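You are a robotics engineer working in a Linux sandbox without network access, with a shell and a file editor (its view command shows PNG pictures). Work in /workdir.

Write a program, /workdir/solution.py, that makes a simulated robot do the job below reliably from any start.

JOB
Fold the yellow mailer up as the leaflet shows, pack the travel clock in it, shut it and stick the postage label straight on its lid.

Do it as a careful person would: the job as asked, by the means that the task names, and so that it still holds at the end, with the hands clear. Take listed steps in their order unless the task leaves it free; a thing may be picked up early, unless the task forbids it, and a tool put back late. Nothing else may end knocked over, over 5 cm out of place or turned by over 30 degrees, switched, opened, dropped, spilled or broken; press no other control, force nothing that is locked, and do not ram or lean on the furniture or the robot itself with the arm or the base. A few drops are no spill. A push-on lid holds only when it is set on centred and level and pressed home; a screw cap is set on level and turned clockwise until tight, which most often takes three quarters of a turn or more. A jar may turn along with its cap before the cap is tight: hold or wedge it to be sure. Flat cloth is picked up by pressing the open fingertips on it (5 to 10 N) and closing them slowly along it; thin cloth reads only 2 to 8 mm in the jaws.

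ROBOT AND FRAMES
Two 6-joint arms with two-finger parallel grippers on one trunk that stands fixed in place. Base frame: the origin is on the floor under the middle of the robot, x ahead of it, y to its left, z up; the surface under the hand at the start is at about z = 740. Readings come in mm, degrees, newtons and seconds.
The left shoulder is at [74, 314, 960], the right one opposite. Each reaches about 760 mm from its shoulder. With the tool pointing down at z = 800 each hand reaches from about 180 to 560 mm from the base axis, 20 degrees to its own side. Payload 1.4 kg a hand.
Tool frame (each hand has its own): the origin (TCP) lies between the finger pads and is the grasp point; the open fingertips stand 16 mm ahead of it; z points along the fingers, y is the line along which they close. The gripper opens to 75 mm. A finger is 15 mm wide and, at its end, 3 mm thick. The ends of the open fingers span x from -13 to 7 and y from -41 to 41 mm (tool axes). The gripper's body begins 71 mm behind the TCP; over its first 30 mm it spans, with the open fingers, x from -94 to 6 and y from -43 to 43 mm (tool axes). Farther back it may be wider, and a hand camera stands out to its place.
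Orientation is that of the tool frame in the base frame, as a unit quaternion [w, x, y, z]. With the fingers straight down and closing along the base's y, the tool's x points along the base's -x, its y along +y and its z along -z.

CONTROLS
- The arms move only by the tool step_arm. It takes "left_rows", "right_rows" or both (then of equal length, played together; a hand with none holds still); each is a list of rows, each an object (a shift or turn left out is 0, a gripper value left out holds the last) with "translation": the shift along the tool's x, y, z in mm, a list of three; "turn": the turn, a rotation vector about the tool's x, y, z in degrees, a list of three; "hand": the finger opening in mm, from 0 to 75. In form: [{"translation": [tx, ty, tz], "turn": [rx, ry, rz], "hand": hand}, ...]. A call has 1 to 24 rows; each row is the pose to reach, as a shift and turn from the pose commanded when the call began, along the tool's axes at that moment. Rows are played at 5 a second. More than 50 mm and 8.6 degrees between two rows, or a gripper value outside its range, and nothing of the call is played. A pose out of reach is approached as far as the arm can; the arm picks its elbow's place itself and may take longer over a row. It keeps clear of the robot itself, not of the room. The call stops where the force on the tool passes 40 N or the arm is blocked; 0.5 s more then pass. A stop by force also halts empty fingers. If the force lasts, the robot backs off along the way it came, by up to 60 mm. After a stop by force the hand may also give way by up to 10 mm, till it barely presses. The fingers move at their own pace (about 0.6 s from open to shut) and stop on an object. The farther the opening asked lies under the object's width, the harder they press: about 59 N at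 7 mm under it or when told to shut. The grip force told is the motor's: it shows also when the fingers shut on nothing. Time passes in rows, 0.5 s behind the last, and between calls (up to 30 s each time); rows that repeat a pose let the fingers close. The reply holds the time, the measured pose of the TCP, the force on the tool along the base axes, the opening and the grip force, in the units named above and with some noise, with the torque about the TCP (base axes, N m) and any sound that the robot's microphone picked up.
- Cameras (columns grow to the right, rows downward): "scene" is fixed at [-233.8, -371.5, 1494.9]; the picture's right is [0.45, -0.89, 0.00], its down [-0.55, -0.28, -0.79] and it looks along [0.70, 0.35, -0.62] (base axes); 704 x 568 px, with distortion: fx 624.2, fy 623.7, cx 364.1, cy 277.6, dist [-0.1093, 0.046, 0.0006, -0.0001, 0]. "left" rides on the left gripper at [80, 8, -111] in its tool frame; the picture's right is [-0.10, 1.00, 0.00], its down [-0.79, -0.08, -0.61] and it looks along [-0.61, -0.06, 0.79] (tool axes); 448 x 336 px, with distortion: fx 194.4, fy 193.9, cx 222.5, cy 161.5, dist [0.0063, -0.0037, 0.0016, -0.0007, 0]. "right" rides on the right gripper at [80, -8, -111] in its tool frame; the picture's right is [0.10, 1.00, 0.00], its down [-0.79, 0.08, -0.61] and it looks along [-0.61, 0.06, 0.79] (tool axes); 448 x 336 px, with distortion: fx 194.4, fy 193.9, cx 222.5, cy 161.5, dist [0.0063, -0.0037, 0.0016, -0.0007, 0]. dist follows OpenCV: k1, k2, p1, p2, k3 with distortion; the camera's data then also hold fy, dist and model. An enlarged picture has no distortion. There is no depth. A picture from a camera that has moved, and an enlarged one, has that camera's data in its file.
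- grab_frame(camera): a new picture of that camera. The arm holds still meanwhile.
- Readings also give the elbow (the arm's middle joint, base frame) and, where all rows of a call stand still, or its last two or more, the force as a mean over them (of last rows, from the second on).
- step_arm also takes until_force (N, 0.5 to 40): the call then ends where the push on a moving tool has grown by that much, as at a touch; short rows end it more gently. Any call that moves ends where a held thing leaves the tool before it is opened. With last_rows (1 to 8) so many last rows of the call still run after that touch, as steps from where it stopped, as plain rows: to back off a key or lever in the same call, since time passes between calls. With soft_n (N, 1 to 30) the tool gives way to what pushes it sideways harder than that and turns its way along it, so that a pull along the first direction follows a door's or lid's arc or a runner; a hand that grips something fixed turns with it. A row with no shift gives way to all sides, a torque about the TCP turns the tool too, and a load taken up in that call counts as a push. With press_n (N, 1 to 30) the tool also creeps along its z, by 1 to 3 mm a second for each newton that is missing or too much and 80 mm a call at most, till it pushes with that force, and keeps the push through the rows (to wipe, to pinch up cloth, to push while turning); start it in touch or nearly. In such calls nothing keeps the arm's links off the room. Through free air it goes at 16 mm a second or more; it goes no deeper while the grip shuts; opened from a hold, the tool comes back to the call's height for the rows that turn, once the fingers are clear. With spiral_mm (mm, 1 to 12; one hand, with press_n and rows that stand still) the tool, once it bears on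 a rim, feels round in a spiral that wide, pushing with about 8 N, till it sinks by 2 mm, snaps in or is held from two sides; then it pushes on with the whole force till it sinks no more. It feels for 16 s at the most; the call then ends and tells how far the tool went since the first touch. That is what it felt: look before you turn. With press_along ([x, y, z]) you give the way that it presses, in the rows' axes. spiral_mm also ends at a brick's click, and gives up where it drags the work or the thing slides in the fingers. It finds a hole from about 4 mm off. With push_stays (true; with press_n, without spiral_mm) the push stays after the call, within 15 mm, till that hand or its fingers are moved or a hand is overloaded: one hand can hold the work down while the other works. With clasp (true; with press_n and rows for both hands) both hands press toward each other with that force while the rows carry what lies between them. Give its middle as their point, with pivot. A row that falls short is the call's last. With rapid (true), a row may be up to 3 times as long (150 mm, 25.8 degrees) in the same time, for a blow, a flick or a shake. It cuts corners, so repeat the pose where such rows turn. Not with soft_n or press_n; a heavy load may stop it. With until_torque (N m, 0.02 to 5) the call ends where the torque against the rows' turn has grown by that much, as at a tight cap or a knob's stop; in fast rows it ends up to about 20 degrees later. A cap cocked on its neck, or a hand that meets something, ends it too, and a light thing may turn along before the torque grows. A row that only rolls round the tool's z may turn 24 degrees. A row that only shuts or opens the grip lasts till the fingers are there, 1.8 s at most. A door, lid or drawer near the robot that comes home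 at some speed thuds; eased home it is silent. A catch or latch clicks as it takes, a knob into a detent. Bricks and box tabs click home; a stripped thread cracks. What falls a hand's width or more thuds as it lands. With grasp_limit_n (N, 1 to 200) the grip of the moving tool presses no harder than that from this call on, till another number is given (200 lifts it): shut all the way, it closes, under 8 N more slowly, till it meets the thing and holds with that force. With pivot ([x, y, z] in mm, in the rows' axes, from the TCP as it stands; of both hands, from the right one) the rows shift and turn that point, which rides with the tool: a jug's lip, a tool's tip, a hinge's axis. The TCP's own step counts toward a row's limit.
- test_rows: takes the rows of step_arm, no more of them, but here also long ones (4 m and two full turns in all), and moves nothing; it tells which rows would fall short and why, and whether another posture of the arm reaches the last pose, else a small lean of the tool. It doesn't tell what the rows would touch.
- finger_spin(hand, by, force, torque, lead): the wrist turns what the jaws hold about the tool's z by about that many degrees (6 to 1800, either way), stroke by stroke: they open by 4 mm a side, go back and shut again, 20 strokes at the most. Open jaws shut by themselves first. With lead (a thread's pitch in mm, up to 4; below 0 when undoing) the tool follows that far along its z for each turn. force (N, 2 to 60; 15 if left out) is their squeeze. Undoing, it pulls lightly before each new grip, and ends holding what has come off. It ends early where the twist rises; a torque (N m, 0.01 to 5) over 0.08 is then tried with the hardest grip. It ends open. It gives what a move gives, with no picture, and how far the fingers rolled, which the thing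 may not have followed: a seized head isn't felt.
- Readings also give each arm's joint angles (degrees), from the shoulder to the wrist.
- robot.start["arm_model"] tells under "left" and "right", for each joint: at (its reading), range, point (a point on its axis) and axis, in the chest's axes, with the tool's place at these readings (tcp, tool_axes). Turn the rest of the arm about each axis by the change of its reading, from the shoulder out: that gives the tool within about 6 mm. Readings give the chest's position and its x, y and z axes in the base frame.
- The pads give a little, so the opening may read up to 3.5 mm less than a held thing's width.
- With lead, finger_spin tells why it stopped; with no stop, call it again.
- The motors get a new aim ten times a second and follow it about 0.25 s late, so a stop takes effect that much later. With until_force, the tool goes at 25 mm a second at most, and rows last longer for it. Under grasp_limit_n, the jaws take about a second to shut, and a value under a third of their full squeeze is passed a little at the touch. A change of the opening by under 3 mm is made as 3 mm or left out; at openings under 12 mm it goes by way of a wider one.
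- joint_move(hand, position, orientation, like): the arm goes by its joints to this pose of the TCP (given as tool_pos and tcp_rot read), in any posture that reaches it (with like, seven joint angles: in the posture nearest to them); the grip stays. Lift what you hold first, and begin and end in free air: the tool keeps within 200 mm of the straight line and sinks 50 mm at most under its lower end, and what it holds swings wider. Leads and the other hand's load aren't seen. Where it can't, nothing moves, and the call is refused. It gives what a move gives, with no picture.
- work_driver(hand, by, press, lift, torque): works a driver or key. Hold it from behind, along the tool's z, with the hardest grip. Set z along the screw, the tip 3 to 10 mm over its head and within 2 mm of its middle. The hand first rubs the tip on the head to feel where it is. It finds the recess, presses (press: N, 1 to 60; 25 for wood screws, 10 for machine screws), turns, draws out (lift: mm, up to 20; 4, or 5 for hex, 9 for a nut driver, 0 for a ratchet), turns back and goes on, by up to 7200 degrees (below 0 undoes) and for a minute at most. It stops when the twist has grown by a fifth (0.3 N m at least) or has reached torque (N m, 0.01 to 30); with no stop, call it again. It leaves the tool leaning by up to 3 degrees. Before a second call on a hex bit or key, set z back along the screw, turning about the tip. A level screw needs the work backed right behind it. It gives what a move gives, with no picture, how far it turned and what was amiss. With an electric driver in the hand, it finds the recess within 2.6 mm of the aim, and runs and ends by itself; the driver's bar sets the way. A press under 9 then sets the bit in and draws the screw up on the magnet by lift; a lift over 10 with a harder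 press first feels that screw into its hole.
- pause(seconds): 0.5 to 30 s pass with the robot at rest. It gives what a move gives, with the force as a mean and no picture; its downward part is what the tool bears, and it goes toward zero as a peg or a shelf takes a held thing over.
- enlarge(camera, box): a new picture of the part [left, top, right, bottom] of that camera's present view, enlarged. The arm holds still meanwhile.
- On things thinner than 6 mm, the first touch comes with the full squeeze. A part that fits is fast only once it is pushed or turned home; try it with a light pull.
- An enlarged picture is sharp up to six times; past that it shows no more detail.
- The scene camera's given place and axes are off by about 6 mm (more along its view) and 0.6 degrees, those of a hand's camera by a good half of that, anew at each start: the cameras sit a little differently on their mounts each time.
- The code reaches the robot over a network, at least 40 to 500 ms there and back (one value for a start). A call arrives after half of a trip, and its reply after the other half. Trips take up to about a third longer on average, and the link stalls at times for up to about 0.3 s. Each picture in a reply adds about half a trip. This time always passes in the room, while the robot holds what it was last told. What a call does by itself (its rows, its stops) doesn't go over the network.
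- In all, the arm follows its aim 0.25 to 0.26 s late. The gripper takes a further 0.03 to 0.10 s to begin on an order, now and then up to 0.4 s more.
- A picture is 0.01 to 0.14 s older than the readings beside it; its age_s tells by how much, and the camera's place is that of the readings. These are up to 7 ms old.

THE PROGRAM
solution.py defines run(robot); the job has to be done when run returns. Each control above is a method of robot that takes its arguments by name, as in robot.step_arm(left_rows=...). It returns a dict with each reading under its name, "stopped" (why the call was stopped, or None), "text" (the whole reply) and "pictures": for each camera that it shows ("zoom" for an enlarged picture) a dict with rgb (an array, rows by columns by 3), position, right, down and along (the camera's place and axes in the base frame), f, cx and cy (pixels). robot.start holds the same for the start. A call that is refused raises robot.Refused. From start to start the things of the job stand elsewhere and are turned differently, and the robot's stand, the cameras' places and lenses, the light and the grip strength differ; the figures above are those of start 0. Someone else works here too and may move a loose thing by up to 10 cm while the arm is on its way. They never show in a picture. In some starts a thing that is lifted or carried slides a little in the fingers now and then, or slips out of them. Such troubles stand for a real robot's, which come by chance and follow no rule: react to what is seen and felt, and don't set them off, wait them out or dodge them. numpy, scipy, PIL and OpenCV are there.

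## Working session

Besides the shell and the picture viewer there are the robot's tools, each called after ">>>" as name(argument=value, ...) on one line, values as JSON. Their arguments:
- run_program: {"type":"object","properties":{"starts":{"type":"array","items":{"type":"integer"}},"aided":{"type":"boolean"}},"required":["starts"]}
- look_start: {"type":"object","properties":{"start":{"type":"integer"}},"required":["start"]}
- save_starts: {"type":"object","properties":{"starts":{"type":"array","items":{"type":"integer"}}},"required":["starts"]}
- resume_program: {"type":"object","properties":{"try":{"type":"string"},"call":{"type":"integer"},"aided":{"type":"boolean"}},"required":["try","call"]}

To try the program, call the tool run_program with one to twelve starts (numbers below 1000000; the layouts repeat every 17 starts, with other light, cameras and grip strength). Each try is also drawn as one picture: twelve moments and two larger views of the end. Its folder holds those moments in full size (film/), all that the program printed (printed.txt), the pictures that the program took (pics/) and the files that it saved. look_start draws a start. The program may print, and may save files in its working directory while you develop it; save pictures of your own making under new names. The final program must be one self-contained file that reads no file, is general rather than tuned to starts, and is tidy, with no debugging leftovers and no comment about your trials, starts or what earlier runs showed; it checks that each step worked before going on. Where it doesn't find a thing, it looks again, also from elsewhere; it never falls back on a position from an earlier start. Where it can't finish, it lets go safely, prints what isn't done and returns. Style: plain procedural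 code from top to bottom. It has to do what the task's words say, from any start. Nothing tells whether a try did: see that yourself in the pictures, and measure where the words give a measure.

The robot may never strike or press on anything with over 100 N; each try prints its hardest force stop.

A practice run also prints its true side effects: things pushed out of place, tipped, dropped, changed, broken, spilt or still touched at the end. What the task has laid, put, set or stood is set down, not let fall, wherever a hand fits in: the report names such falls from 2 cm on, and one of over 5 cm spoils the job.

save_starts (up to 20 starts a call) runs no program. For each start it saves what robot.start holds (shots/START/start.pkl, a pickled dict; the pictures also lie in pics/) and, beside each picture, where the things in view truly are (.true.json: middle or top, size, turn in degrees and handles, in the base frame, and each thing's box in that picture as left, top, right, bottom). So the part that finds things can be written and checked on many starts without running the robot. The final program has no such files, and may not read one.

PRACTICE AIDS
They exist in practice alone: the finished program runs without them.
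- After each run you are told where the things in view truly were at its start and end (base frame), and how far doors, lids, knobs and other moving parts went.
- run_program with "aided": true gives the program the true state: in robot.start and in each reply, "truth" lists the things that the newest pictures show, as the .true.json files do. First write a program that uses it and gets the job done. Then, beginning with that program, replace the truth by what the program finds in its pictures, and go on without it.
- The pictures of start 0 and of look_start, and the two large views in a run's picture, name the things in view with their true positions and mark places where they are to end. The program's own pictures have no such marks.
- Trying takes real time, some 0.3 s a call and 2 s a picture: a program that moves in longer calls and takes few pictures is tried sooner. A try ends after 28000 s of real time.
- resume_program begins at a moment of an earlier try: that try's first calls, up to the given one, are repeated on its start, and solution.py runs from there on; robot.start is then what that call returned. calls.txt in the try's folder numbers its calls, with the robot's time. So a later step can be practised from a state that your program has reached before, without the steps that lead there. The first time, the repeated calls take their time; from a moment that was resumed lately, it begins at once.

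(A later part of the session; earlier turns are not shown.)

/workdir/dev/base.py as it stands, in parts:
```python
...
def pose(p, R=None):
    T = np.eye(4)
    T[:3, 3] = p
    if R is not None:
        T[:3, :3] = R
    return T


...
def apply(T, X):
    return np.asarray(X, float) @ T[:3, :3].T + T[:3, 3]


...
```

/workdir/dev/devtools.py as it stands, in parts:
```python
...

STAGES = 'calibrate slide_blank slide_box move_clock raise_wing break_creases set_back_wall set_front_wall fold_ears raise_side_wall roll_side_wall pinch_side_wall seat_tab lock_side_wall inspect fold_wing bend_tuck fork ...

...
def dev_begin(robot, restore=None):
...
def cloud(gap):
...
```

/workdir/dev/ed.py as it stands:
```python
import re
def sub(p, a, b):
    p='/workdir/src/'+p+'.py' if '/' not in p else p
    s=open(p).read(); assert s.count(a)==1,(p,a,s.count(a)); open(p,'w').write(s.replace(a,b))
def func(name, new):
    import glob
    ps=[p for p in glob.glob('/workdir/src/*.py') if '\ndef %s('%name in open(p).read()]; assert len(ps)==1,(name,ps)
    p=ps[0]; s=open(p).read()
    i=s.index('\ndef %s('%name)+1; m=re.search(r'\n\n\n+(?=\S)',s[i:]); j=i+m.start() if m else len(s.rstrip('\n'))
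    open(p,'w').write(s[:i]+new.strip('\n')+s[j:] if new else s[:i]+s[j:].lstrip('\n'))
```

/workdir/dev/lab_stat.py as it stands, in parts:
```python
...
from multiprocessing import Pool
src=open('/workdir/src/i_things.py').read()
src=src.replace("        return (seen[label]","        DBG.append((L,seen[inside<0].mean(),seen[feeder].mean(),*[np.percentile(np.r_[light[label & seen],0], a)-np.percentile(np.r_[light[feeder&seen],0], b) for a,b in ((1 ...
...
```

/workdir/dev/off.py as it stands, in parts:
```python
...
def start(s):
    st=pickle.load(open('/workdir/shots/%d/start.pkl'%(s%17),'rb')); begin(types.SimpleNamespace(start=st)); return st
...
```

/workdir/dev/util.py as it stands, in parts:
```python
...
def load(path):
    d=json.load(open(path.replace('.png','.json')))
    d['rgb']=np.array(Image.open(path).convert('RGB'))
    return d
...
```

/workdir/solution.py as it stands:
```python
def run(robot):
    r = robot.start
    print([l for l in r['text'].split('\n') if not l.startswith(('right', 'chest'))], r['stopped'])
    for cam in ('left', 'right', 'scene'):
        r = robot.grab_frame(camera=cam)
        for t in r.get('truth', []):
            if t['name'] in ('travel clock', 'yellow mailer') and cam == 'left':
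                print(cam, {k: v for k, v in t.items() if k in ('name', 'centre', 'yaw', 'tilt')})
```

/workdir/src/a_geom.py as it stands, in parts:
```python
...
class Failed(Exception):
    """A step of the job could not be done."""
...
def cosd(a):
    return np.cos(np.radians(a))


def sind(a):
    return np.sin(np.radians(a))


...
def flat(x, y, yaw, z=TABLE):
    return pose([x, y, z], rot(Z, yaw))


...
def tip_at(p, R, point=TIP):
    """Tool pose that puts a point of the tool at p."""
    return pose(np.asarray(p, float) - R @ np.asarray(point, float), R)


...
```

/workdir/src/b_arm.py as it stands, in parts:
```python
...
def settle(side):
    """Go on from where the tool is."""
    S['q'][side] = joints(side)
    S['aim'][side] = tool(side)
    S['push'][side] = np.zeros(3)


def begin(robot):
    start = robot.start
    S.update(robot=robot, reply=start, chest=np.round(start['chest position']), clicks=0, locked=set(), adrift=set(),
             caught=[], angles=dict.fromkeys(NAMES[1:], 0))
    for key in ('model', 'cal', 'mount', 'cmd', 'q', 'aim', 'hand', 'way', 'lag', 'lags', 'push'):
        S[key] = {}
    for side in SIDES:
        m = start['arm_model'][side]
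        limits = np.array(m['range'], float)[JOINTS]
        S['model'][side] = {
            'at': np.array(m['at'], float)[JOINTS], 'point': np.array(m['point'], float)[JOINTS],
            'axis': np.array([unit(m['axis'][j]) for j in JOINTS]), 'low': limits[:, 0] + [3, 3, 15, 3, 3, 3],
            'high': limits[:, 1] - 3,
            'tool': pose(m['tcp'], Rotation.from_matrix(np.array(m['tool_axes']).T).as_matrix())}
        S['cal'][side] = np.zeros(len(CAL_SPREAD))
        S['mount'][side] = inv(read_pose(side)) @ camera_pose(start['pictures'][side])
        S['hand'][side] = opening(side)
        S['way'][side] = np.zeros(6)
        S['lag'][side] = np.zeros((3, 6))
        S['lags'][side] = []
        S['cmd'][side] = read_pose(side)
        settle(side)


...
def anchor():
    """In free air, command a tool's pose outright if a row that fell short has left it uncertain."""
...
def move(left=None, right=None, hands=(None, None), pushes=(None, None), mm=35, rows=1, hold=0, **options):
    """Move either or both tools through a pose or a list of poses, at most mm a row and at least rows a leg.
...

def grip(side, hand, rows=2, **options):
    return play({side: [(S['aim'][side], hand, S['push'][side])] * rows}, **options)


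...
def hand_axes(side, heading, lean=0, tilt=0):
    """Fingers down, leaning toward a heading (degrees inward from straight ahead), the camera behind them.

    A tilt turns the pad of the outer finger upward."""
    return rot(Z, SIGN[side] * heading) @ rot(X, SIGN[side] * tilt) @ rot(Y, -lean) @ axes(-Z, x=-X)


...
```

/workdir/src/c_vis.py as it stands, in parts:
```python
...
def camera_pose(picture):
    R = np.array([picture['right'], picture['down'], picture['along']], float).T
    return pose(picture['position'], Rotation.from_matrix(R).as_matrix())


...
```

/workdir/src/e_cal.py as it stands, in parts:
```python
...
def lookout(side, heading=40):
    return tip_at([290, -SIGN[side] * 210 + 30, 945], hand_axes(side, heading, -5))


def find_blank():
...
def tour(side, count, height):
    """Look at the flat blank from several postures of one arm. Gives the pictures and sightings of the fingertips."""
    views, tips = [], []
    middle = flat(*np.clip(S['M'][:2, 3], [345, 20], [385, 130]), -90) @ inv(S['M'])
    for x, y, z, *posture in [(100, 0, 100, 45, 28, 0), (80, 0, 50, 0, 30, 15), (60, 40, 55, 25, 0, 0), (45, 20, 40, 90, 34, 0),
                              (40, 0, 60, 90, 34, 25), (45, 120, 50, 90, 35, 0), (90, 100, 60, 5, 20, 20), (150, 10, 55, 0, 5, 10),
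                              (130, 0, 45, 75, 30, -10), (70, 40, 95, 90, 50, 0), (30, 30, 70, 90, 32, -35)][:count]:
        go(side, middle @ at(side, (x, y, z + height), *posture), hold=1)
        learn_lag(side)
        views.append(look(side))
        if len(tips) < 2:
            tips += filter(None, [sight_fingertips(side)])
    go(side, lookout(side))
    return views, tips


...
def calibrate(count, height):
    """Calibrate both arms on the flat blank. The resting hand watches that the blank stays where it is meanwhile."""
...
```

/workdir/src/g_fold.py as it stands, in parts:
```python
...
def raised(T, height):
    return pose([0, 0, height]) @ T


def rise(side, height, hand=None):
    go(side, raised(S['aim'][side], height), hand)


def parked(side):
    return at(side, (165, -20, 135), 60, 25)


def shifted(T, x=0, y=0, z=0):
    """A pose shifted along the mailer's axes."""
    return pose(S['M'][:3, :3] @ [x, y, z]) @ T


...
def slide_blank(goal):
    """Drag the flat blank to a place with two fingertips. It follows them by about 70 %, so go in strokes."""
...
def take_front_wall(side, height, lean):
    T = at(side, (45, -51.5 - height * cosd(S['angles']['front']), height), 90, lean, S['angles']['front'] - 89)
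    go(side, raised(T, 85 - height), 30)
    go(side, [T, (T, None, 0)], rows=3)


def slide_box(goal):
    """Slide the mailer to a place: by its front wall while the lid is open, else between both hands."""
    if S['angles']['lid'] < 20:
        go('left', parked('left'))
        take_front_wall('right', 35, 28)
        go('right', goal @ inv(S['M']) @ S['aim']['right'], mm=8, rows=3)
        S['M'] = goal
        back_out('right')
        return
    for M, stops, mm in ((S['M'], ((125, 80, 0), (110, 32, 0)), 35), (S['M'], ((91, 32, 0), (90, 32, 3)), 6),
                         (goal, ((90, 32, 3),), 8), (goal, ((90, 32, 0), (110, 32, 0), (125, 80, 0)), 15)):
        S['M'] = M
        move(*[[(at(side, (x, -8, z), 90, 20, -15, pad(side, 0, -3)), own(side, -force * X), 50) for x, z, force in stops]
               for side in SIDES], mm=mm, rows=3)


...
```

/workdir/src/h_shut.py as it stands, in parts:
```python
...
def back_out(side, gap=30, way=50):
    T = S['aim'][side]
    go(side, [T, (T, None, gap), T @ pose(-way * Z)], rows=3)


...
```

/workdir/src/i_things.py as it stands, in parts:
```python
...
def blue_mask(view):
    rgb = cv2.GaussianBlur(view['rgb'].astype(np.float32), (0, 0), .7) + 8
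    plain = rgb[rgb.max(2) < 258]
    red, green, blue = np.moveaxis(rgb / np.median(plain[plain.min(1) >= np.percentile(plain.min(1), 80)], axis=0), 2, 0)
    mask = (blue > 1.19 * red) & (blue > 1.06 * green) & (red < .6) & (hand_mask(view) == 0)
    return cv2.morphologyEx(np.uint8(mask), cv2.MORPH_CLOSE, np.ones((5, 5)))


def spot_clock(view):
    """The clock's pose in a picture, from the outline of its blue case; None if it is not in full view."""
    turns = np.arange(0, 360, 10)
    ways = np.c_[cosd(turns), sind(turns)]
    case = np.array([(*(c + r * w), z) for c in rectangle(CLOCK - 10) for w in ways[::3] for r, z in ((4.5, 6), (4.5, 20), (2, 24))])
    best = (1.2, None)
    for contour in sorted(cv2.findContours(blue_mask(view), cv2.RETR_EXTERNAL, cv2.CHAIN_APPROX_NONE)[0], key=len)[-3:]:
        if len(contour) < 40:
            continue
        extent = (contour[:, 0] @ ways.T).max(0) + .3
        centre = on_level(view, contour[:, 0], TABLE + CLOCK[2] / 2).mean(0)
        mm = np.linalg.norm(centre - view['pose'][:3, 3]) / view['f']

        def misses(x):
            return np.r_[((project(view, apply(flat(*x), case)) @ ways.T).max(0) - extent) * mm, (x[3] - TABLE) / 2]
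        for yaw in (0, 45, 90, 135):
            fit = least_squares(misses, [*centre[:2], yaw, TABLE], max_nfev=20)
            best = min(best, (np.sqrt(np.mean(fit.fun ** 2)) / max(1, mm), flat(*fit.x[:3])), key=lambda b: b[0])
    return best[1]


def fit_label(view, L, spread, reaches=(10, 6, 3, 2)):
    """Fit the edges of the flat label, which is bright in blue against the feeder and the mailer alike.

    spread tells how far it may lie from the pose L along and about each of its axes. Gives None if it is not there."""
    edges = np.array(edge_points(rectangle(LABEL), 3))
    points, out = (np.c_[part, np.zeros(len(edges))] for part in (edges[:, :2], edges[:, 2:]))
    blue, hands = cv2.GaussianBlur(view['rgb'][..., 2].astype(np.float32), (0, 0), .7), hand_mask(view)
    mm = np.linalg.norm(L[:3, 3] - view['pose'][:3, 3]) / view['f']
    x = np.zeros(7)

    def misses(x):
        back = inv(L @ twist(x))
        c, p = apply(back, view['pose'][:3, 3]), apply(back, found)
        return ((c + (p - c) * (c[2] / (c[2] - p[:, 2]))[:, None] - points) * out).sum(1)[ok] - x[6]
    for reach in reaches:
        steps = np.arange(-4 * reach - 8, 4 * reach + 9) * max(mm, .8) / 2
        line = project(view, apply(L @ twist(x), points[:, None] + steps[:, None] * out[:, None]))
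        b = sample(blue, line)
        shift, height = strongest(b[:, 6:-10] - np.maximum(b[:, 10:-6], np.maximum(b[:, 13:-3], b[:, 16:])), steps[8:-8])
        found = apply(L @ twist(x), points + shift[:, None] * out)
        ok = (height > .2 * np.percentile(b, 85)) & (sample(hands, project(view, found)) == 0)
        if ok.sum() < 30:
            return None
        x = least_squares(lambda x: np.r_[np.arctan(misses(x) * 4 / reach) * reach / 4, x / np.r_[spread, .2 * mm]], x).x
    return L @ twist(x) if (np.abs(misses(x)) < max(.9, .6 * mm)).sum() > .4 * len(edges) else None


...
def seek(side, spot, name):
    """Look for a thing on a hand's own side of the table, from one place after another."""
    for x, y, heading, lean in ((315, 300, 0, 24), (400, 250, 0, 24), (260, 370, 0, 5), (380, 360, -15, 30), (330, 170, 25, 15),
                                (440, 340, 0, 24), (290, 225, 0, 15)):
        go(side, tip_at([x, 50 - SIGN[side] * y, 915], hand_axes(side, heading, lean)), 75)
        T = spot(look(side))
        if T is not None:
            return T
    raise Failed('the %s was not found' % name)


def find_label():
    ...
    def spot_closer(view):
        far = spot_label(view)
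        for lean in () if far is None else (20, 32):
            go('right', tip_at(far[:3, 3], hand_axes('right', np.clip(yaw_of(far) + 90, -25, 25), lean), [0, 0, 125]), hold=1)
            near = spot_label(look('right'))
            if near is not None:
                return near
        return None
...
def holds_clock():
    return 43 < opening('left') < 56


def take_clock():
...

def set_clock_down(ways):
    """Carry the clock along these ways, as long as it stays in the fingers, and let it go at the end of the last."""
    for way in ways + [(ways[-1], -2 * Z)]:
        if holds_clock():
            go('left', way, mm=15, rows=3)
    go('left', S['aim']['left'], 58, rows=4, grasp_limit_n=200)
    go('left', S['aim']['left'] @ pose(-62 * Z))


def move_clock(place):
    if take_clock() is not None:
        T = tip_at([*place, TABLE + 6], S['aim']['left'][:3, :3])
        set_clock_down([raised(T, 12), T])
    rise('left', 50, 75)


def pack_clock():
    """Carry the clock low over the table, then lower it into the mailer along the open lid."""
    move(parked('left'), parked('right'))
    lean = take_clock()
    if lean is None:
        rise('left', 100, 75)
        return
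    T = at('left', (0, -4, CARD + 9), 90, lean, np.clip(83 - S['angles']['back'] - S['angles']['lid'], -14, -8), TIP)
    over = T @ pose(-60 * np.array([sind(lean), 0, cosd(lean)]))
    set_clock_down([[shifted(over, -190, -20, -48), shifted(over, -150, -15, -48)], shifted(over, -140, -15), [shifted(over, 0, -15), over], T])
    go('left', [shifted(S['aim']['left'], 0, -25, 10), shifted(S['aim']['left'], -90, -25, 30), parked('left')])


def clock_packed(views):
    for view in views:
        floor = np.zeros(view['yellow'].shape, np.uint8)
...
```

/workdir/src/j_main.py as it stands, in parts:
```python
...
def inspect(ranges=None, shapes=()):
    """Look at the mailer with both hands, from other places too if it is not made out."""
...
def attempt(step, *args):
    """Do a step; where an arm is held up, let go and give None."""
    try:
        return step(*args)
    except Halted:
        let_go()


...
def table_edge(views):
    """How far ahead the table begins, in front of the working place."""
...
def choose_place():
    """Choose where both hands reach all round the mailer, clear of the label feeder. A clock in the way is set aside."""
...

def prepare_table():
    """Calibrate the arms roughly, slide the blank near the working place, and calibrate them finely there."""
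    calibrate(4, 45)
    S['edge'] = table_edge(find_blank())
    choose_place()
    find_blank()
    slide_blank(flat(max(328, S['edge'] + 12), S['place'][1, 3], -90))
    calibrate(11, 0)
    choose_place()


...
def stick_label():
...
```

```bash
cd /workdir && cat src/c_vis.py | head -90; cat > /tmp/a.py <<'E'
exec(open('/workdir/dev/off.py').read())
import json,inspect as ins
src=open('/workdir/src/i_things.py').read()
s=src[src.index('def spot_clock'):src.index('def fit_label')].replace('(x[3] - TABLE) / 2','(x[3] - TABLE) / 30').replace('flat(*fit.x[:3])','flat(*fit.x)').replace('def spot_clock','def spot_free')
exec(s)
for d in sorted(glob.glob('/workdir/runs/100_start*')):
    st=start(0)
    calls=[l.split() for l in open(d+'/calls.txt')]
    fs=sorted(glob.glob(d+'/pics/*_left.json')); names=set(os.path.basename(f)[:3] for f in glob.glob(d+'/pics/*_right.json'))
    out=[]
    for f in fs:
        n=int(os.path.basename(f)[:3])
        if not 300<n<560 or '%03d'%(n+1) in names: continue
        j=json.load(open(f)); v=dict(j); v['rgb']=cv2.imread(f[:-4]+'png')[...,::-1].copy(); v['pose']=camera_pose(j); v['name']='left'
        T=v['pose']@inv(S['mount']['left'])
        if T[1,3]<250 or T[2,3]>880: continue
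        v['tools']={'left':(T,75)}
        globals()['hand_mask']=lambda v:np.zeros(v['rgb'].shape[:2],np.uint8)
        C=spot_free(v)
        out.append('%d: %s'%(n,None if C is None else '%.1f'%(apply(T,TIP)[2]-C[2,3])))
    print(d[-3:],out)
E
python3 /tmp/a.py
```

```text
# ---------------------------------------------------------------- cameras

def camera_pose(picture):
    R = np.array([picture['right'], picture['down'], picture['along']], float).T
    return pose(picture['position'], Rotation.from_matrix(R).as_matrix())


def pixels(view, c):
    """Pixels of points given in the camera's frame."""
    depth = np.maximum(c[..., 2], 1)
    x, y = np.clip(c[..., 0] / depth, -1.7, 1.7), np.clip(c[..., 1] / depth, -1.7, 1.7)
    if view.get('dist') is not None:
        k1, k2, p1, p2, k3 = view['dist']
        r2 = np.minimum(x * x + y * y, 2.5)
        g = 1 + k1 * r2 + k2 * r2 ** 2 + k3 * r2 ** 3
        x, y = x * g + 2 * p1 * x * y + p2 * (r2 + 2 * x * x), y * g + p1 * (r2 + 2 * y * y) + 2 * p2 * x * y
    return np.stack([view['f'] * x + view['cx'], view.get('fy', view['f']) * y + view['cy']], -1)


def project(view, points):
    return pixels(view, apply(inv(view['pose']), points))


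def rays(view, points):
    """Directions through pixels, in the camera's frame."""
    K = np.array([[view['f'], 0, view['cx']], [0, view.get('fy', view['f']), view['cy']], [0, 0, 1.]])
    dist = np.array(view['dist'], float) if view.get('dist') is not None else None
    q = cv2.undistortPoints(np.asarray(points, float).reshape(-1, 1, 2), K, dist)[:, 0]
    return np.c_[q, np.ones(len(q))]


def on_level(view, points, z):
    """Where the rays through pixels meet the level z."""
    d = rays(view, points) @ view['pose'][:3, :3].T
    return view['pose'][:3, 3] + d * ((z - view['pose'][2, 3]) / d[:, 2])[:, None]


def eye(side, read=None, cal=None):
    """Where the hand's camera truly is."""
    cal = S['cal'][side] if cal is None else cal
    return tool(side, read, cal) @ twist(cal[12:18]) @ S['mount'][side]


def look(side, box=None):
    """A new picture of a hand's camera, or of a part of its view, with the camera's calibrated pose."""
    if box is None:
        view = dict(S['robot'].grab_frame(camera=side)['pictures'][side])
    else:
        view = dict(S['robot'].enlarge(camera=side, box=[int(v) for v in box])['pictures']['zoom'])
    view.update(name=side, pose=eye(side), read=reading(side), tools={hand: (tool(hand), opening(hand)) for hand in SIDES})
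    keep(view)
    return view


def sample(image, q):
    return map_coordinates(image, [q[..., 1], q[..., 0]], order=1, mode='nearest')


204 ['392: 101.5', '394: 56.3']
206 ['401: 99.7', '403: 52.9']
207 ['400: 88.9', '402: 47.0']
209 ['436: 97.0', '438: 51.9']
210 ['402: 97.0', '404: 53.5']
211 ['431: 96.4', '433: 51.4']
213 ['407: 92.0', '409: 48.7']
214 []
215 ['401: 88.8', '403: 47.8']
217 ['454: 92.6', '456: 49.5']
219 ['408: 90.7', '410: 49.1']
220 ['433: 98.6', '435: 55.8']
```

```bash
cd /workdir && python3 - <<'E'
import sys; sys.path.insert(0,'dev')
from ed import *
sub('b_arm','''def grip(side, hand, rows=2''','''def head_for(side, way, hand=None, **options):
    """Go through free air to a place to look from; falling short of it does no harm."""
    try:
        go(side, way, hand, **options)
    except Halted:
        settle(side)
        anchor()


def grip(side, hand, rows=2''')
sub('b_arm','''caught=[], angles=dict.fromkeys(NAMES[1:], 0))''','''caught=[], M=flat(350, 0, -90), angles=dict.fromkeys(NAMES[1:], 0))''')
sub('e_cal','''    return tip_at([290, -SIGN[side] * 210 + 30, 945], hand_axes(side, heading, -5))''','''    return tip_at([290, np.clip(S['M'][1, 3] - 30, 30, 100) - SIGN[side] * 210, 945], hand_axes(side, heading, -5))''')
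sub('e_cal','''        go(side, middle @ at(side, (x, y, z + height), *posture), hold=1)''','''        head_for(side, middle @ at(side, (x, y, z + height), *posture), hold=1)''')
sub('i_things','''        go(side, tip_at([x, 50 - SIGN[side] * y, 915], hand_axes(side, heading, lean)), 75)''','''        head_for(side, tip_at([x, 50 - SIGN[side] * y, 915], hand_axes(side, heading, lean)), 75)''')
sub('i_things','''            go('right', tip_at(far[:3, 3], hand_axes''','''            head_for('right', tip_at(far[:3, 3], hand_axes''')
func('set_clock_down','''def set_clock_down(ways):
    """Carry the clock along these ways and let it go at the end of the last. Tells whether it got there.

    If the arm is held up, it takes the clock back the way it came."""
    passed = [raised(S['aim']['left'], -12), S['aim']['left']]
    try:
        for way in ways + [(ways[-1], -2 * Z)]:
            if holds_clock():
                go('left', way, mm=15, rows=3)
                passed.append(S['aim']['left'])
    except Halted:
        settle('left')
        if holds_clock():
            go('left', passed[::-1], mm=15, rows=3)
        passed = []
    go('left', S['aim']['left'], 58, rows=4, grasp_limit_n=200)
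    go('left', S['aim']['left'] @ pose(-62 * Z))
    return len(passed) > len(ways)
''')
func('pack_clock','''def pack_clock():
    """Carry the clock low over the table, then lower it into the mailer along the open lid.

    It goes over the wall high enough to clear it even if it has slid down in the fingers."""
    move(parked('left'), shifted(parked('right'), 55, 0, 15))
    lean = take_clock()
    if lean is not None:
        T = at('left', (0, -4, CARD + 9), 90, lean, np.clip(83 - S['angles']['back'] - S['angles']['lid'], -14, -8), TIP)
        over = T @ pose(-76 * np.array([sind(lean), 0, cosd(lean)]))
        if set_clock_down([[shifted(over, -190, -18, -64), shifted(over, -152, -12, -64)], shifted(over, -142, -12),
                           [shifted(over, -30, -12), over], T]):
            go('left', [shifted(S['aim']['left'], 0, -25, 10), shifted(S['aim']['left'], -90, -25, 30), parked('left')])
            return
    rise('left', 900 - S['aim']['left'][2, 3], 75)
''')
func('prepare_table','''def lay_out():
    """Calibrate the arms roughly, slide the blank near the working place, and calibrate them finely there."""
    calibrate(4, 45)
    S['edge'] = table_edge(find_blank())
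    choose_place()
    find_blank()
    slide_blank(flat(max(328, S['edge'] + 12), S['place'][1, 3], -90))
    calibrate(11, 0)
    choose_place()
    return True


def prepare_table():
    if not any(attempt(lay_out) for _ in range(3)):
        raise Failed('the arms were held up again and again')
''')
E
cat > dev/u.py <<'E'
def run(robot):
    dev_begin(robot,('027_start8','placed'))
    DEV['quiet']=-200; DEV['apart']=45
    globals()['sight_fingertips']=lambda s:None
    for x,y in ((270,215),(330,193),(330,130),(457,163),(330,90),(460,90),(330,60),(460,60),(330,0),(460,-58)):
        for count,h in ((4,45),(11,0))[:1+(x==330)]:
            print('---',x,y,count)
            S.update(angles=dict.fromkeys(NAMES[1:], 0),clicks=0,edge=270,locked=set(),M=flat(x,y,-90))
            for hd in (70,10,40):
                move(lookout('left',hd),lookout('right',hd),hands=(75,75))
            for side in SIDES: tour(side,count,h)
E
./dry u; ./dry v | grep -E "pack" ; ./dry t | grep -E "pack"
```

```text
--- 270 215 4
tour:86 head_for:244 !rshort=-8
tour:86 head_for:244 !rshort=-5
--- 330 193 4
tour:86 head_for:244 !rshort=-8
tour:86 head_for:244 !rshort=-5
--- 330 193 11
tour:86 head_for:244 !rshort=-6
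tour:86 head_for:244 !rshort=-2
--- 330 130 4
tour:86 head_for:244 !rshort=-8
tour:86 head_for:244 !rshort=-5
--- 330 130 11
tour:86 head_for:244 !rshort=-6
tour:86 head_for:244 !rshort=-2
--- 457 163 4
tour:86 head_for:244 !rshort=-15
tour:86 head_for:244 !rshort=-11
--- 330 90 4
tour:86 head_for:244 !rshort=-7
--- 330 90 11
--- 460 90 4
tour:86 head_for:244 !rshort=-9
tour:86 head_for:244 !rshort=-5
--- 330 60 4
--- 330 60 11
--- 460 60 4
tour:86 head_for:244 !rshort=-18
--- 330 0 4
--- 330 0 11
--- 460 -58 4
seconds 615.4
pack:137 perform:37 attempt:28 pack_clock:196 set_clock_down:168 !lwristT=4
pack:137 perform:37 attempt:28 pack_clock:196 set_clock_down:168 !lwristT=4
pack:137 perform:37 attempt:28 pack_clock:196 set_clock_down:175 !lwristT=4
pack:137 perform:37 attempt:28 pack_clock:196 set_clock_down:168 !lwristT=4
pack:137 perform:37 attempt:28 pack_clock:196 set_clock_down:168 !lwristT=4
pack:137 perform:37 attempt:28 pack_clock:196 set_clock_down:175 !lwristT=4
```

```bash
cd /workdir && python3 - <<'E'
import sys; sys.path.insert(0,'dev')
from ed import *
sub('g_fold','''def shifted(T''','''def well_away(side):
    return at(side, (220, -20, 150), 60, 25)


def shifted(T''')
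sub('i_things',"shifted(parked('right'), 55, 0, 15)","well_away('right')")
sub('g_fold','''        go('left', parked('left'))
        take_front_wall('right', 35, 28)
        go('right', goal @ inv(S['M']) @ S['aim']['right'], mm=8, rows=3)
        S['M'] = goal
        back_out('right')
''','''        side = 'left' if S['M'][1, 3] < goal[1, 3] - 40 else 'right'
        go(OTHER[side], well_away(OTHER[side]))
        take_front_wall(side, 35, 28)
        go(side, goal @ inv(S['M']) @ S['aim'][side], mm=8, rows=3)
        S['M'] = goal
        back_out(side)
''')
E
cat > dev/u.py <<'E'
def run(robot):
    dev_begin(robot,('027_start8','placed'))
    DEV['quiet']=-1; DEV['apart']=30
    A=dict.fromkeys(NAMES[1:], 90); A.update({'lid':0,'tuck':0,'left wing':0,'right wing':0})
    for M,G in (((380,-50,-90),(380,85,-90)),((380,193,-90),(380,90,-90)),((400,10,-80),(380,49,-90)),((350,0,-105),(380,50,-90)),((420,0,-75),(380,50,-90))):
        print('--',M,G)
        S.update(angles=dict(A),clicks=0,edge=270,locked=set(),M=flat(*M),place=flat(*G))
        inspect(); slide_box(S['place'])
    S.update(angles=dict.fromkeys(NAMES[1:], 90)); DEV['where']=1; DEV['apart']=20; DEV['quiet']=-200
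    print(len(cloud(0)),len(cloud(28)))
    stick_label()
E
./dry u
```

```text
-- (380, -50, -90) (380, 85, -90)
slide_box:150 !l:lt=-2 !l:li=-2 !l:lo=-2
-- (380, 193, -90) (380, 90, -90)
slide_box:150 !r:rt=-2 !r:ri=-2 !r:ro=-2
-- (400, 10, -80) (380, 49, -90)
slide_box:150 !r:F=-2
-- (350, 0, -105) (380, 50, -90)
slide_box:150 !l:F=-2 !l:lt=-2 !l:li=-2 !l:lfe=-2
-- (420, 0, -75) (380, 50, -90)
slide_box:150 !l:F=-2
2244 2244
   hanging [0. 0. 0. 0. 0. 0.]
   near [ 18.13 -18.46  65.61] 1350 1386
   near [ 18.13 -17.55  67.  ] 1350 1386
   near [ 18.13 -16.65  68.4 ] 1352 1386
stick_label:165 attempt:28 lay_label:270 !hands=14
   near [ 18.63 -20.31  68.4 ] 1352 1386
stick_label:165 attempt:28 lay_label:271 !hands=18
seconds 132.0
```

```bash
cd /workdir && ./dry t | grep -E "slab|hands|short|table|Error|seconds"; ./fin >/dev/null; cp solution.py final_v3.py; rm -rf src_bak9; cp -r src src_bak9; ./mk f
```

```text
raise_walls:95 perform:37 attempt:28 break_creases:189 !lboard=28 !lshort=-3
close_sides:129 turn_ears_in:109 perform:37 attempt:28 fold_ears:288 twist_wing:207 !l:lw=-4 !lshort=-2
seconds 709.2
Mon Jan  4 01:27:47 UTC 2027
```

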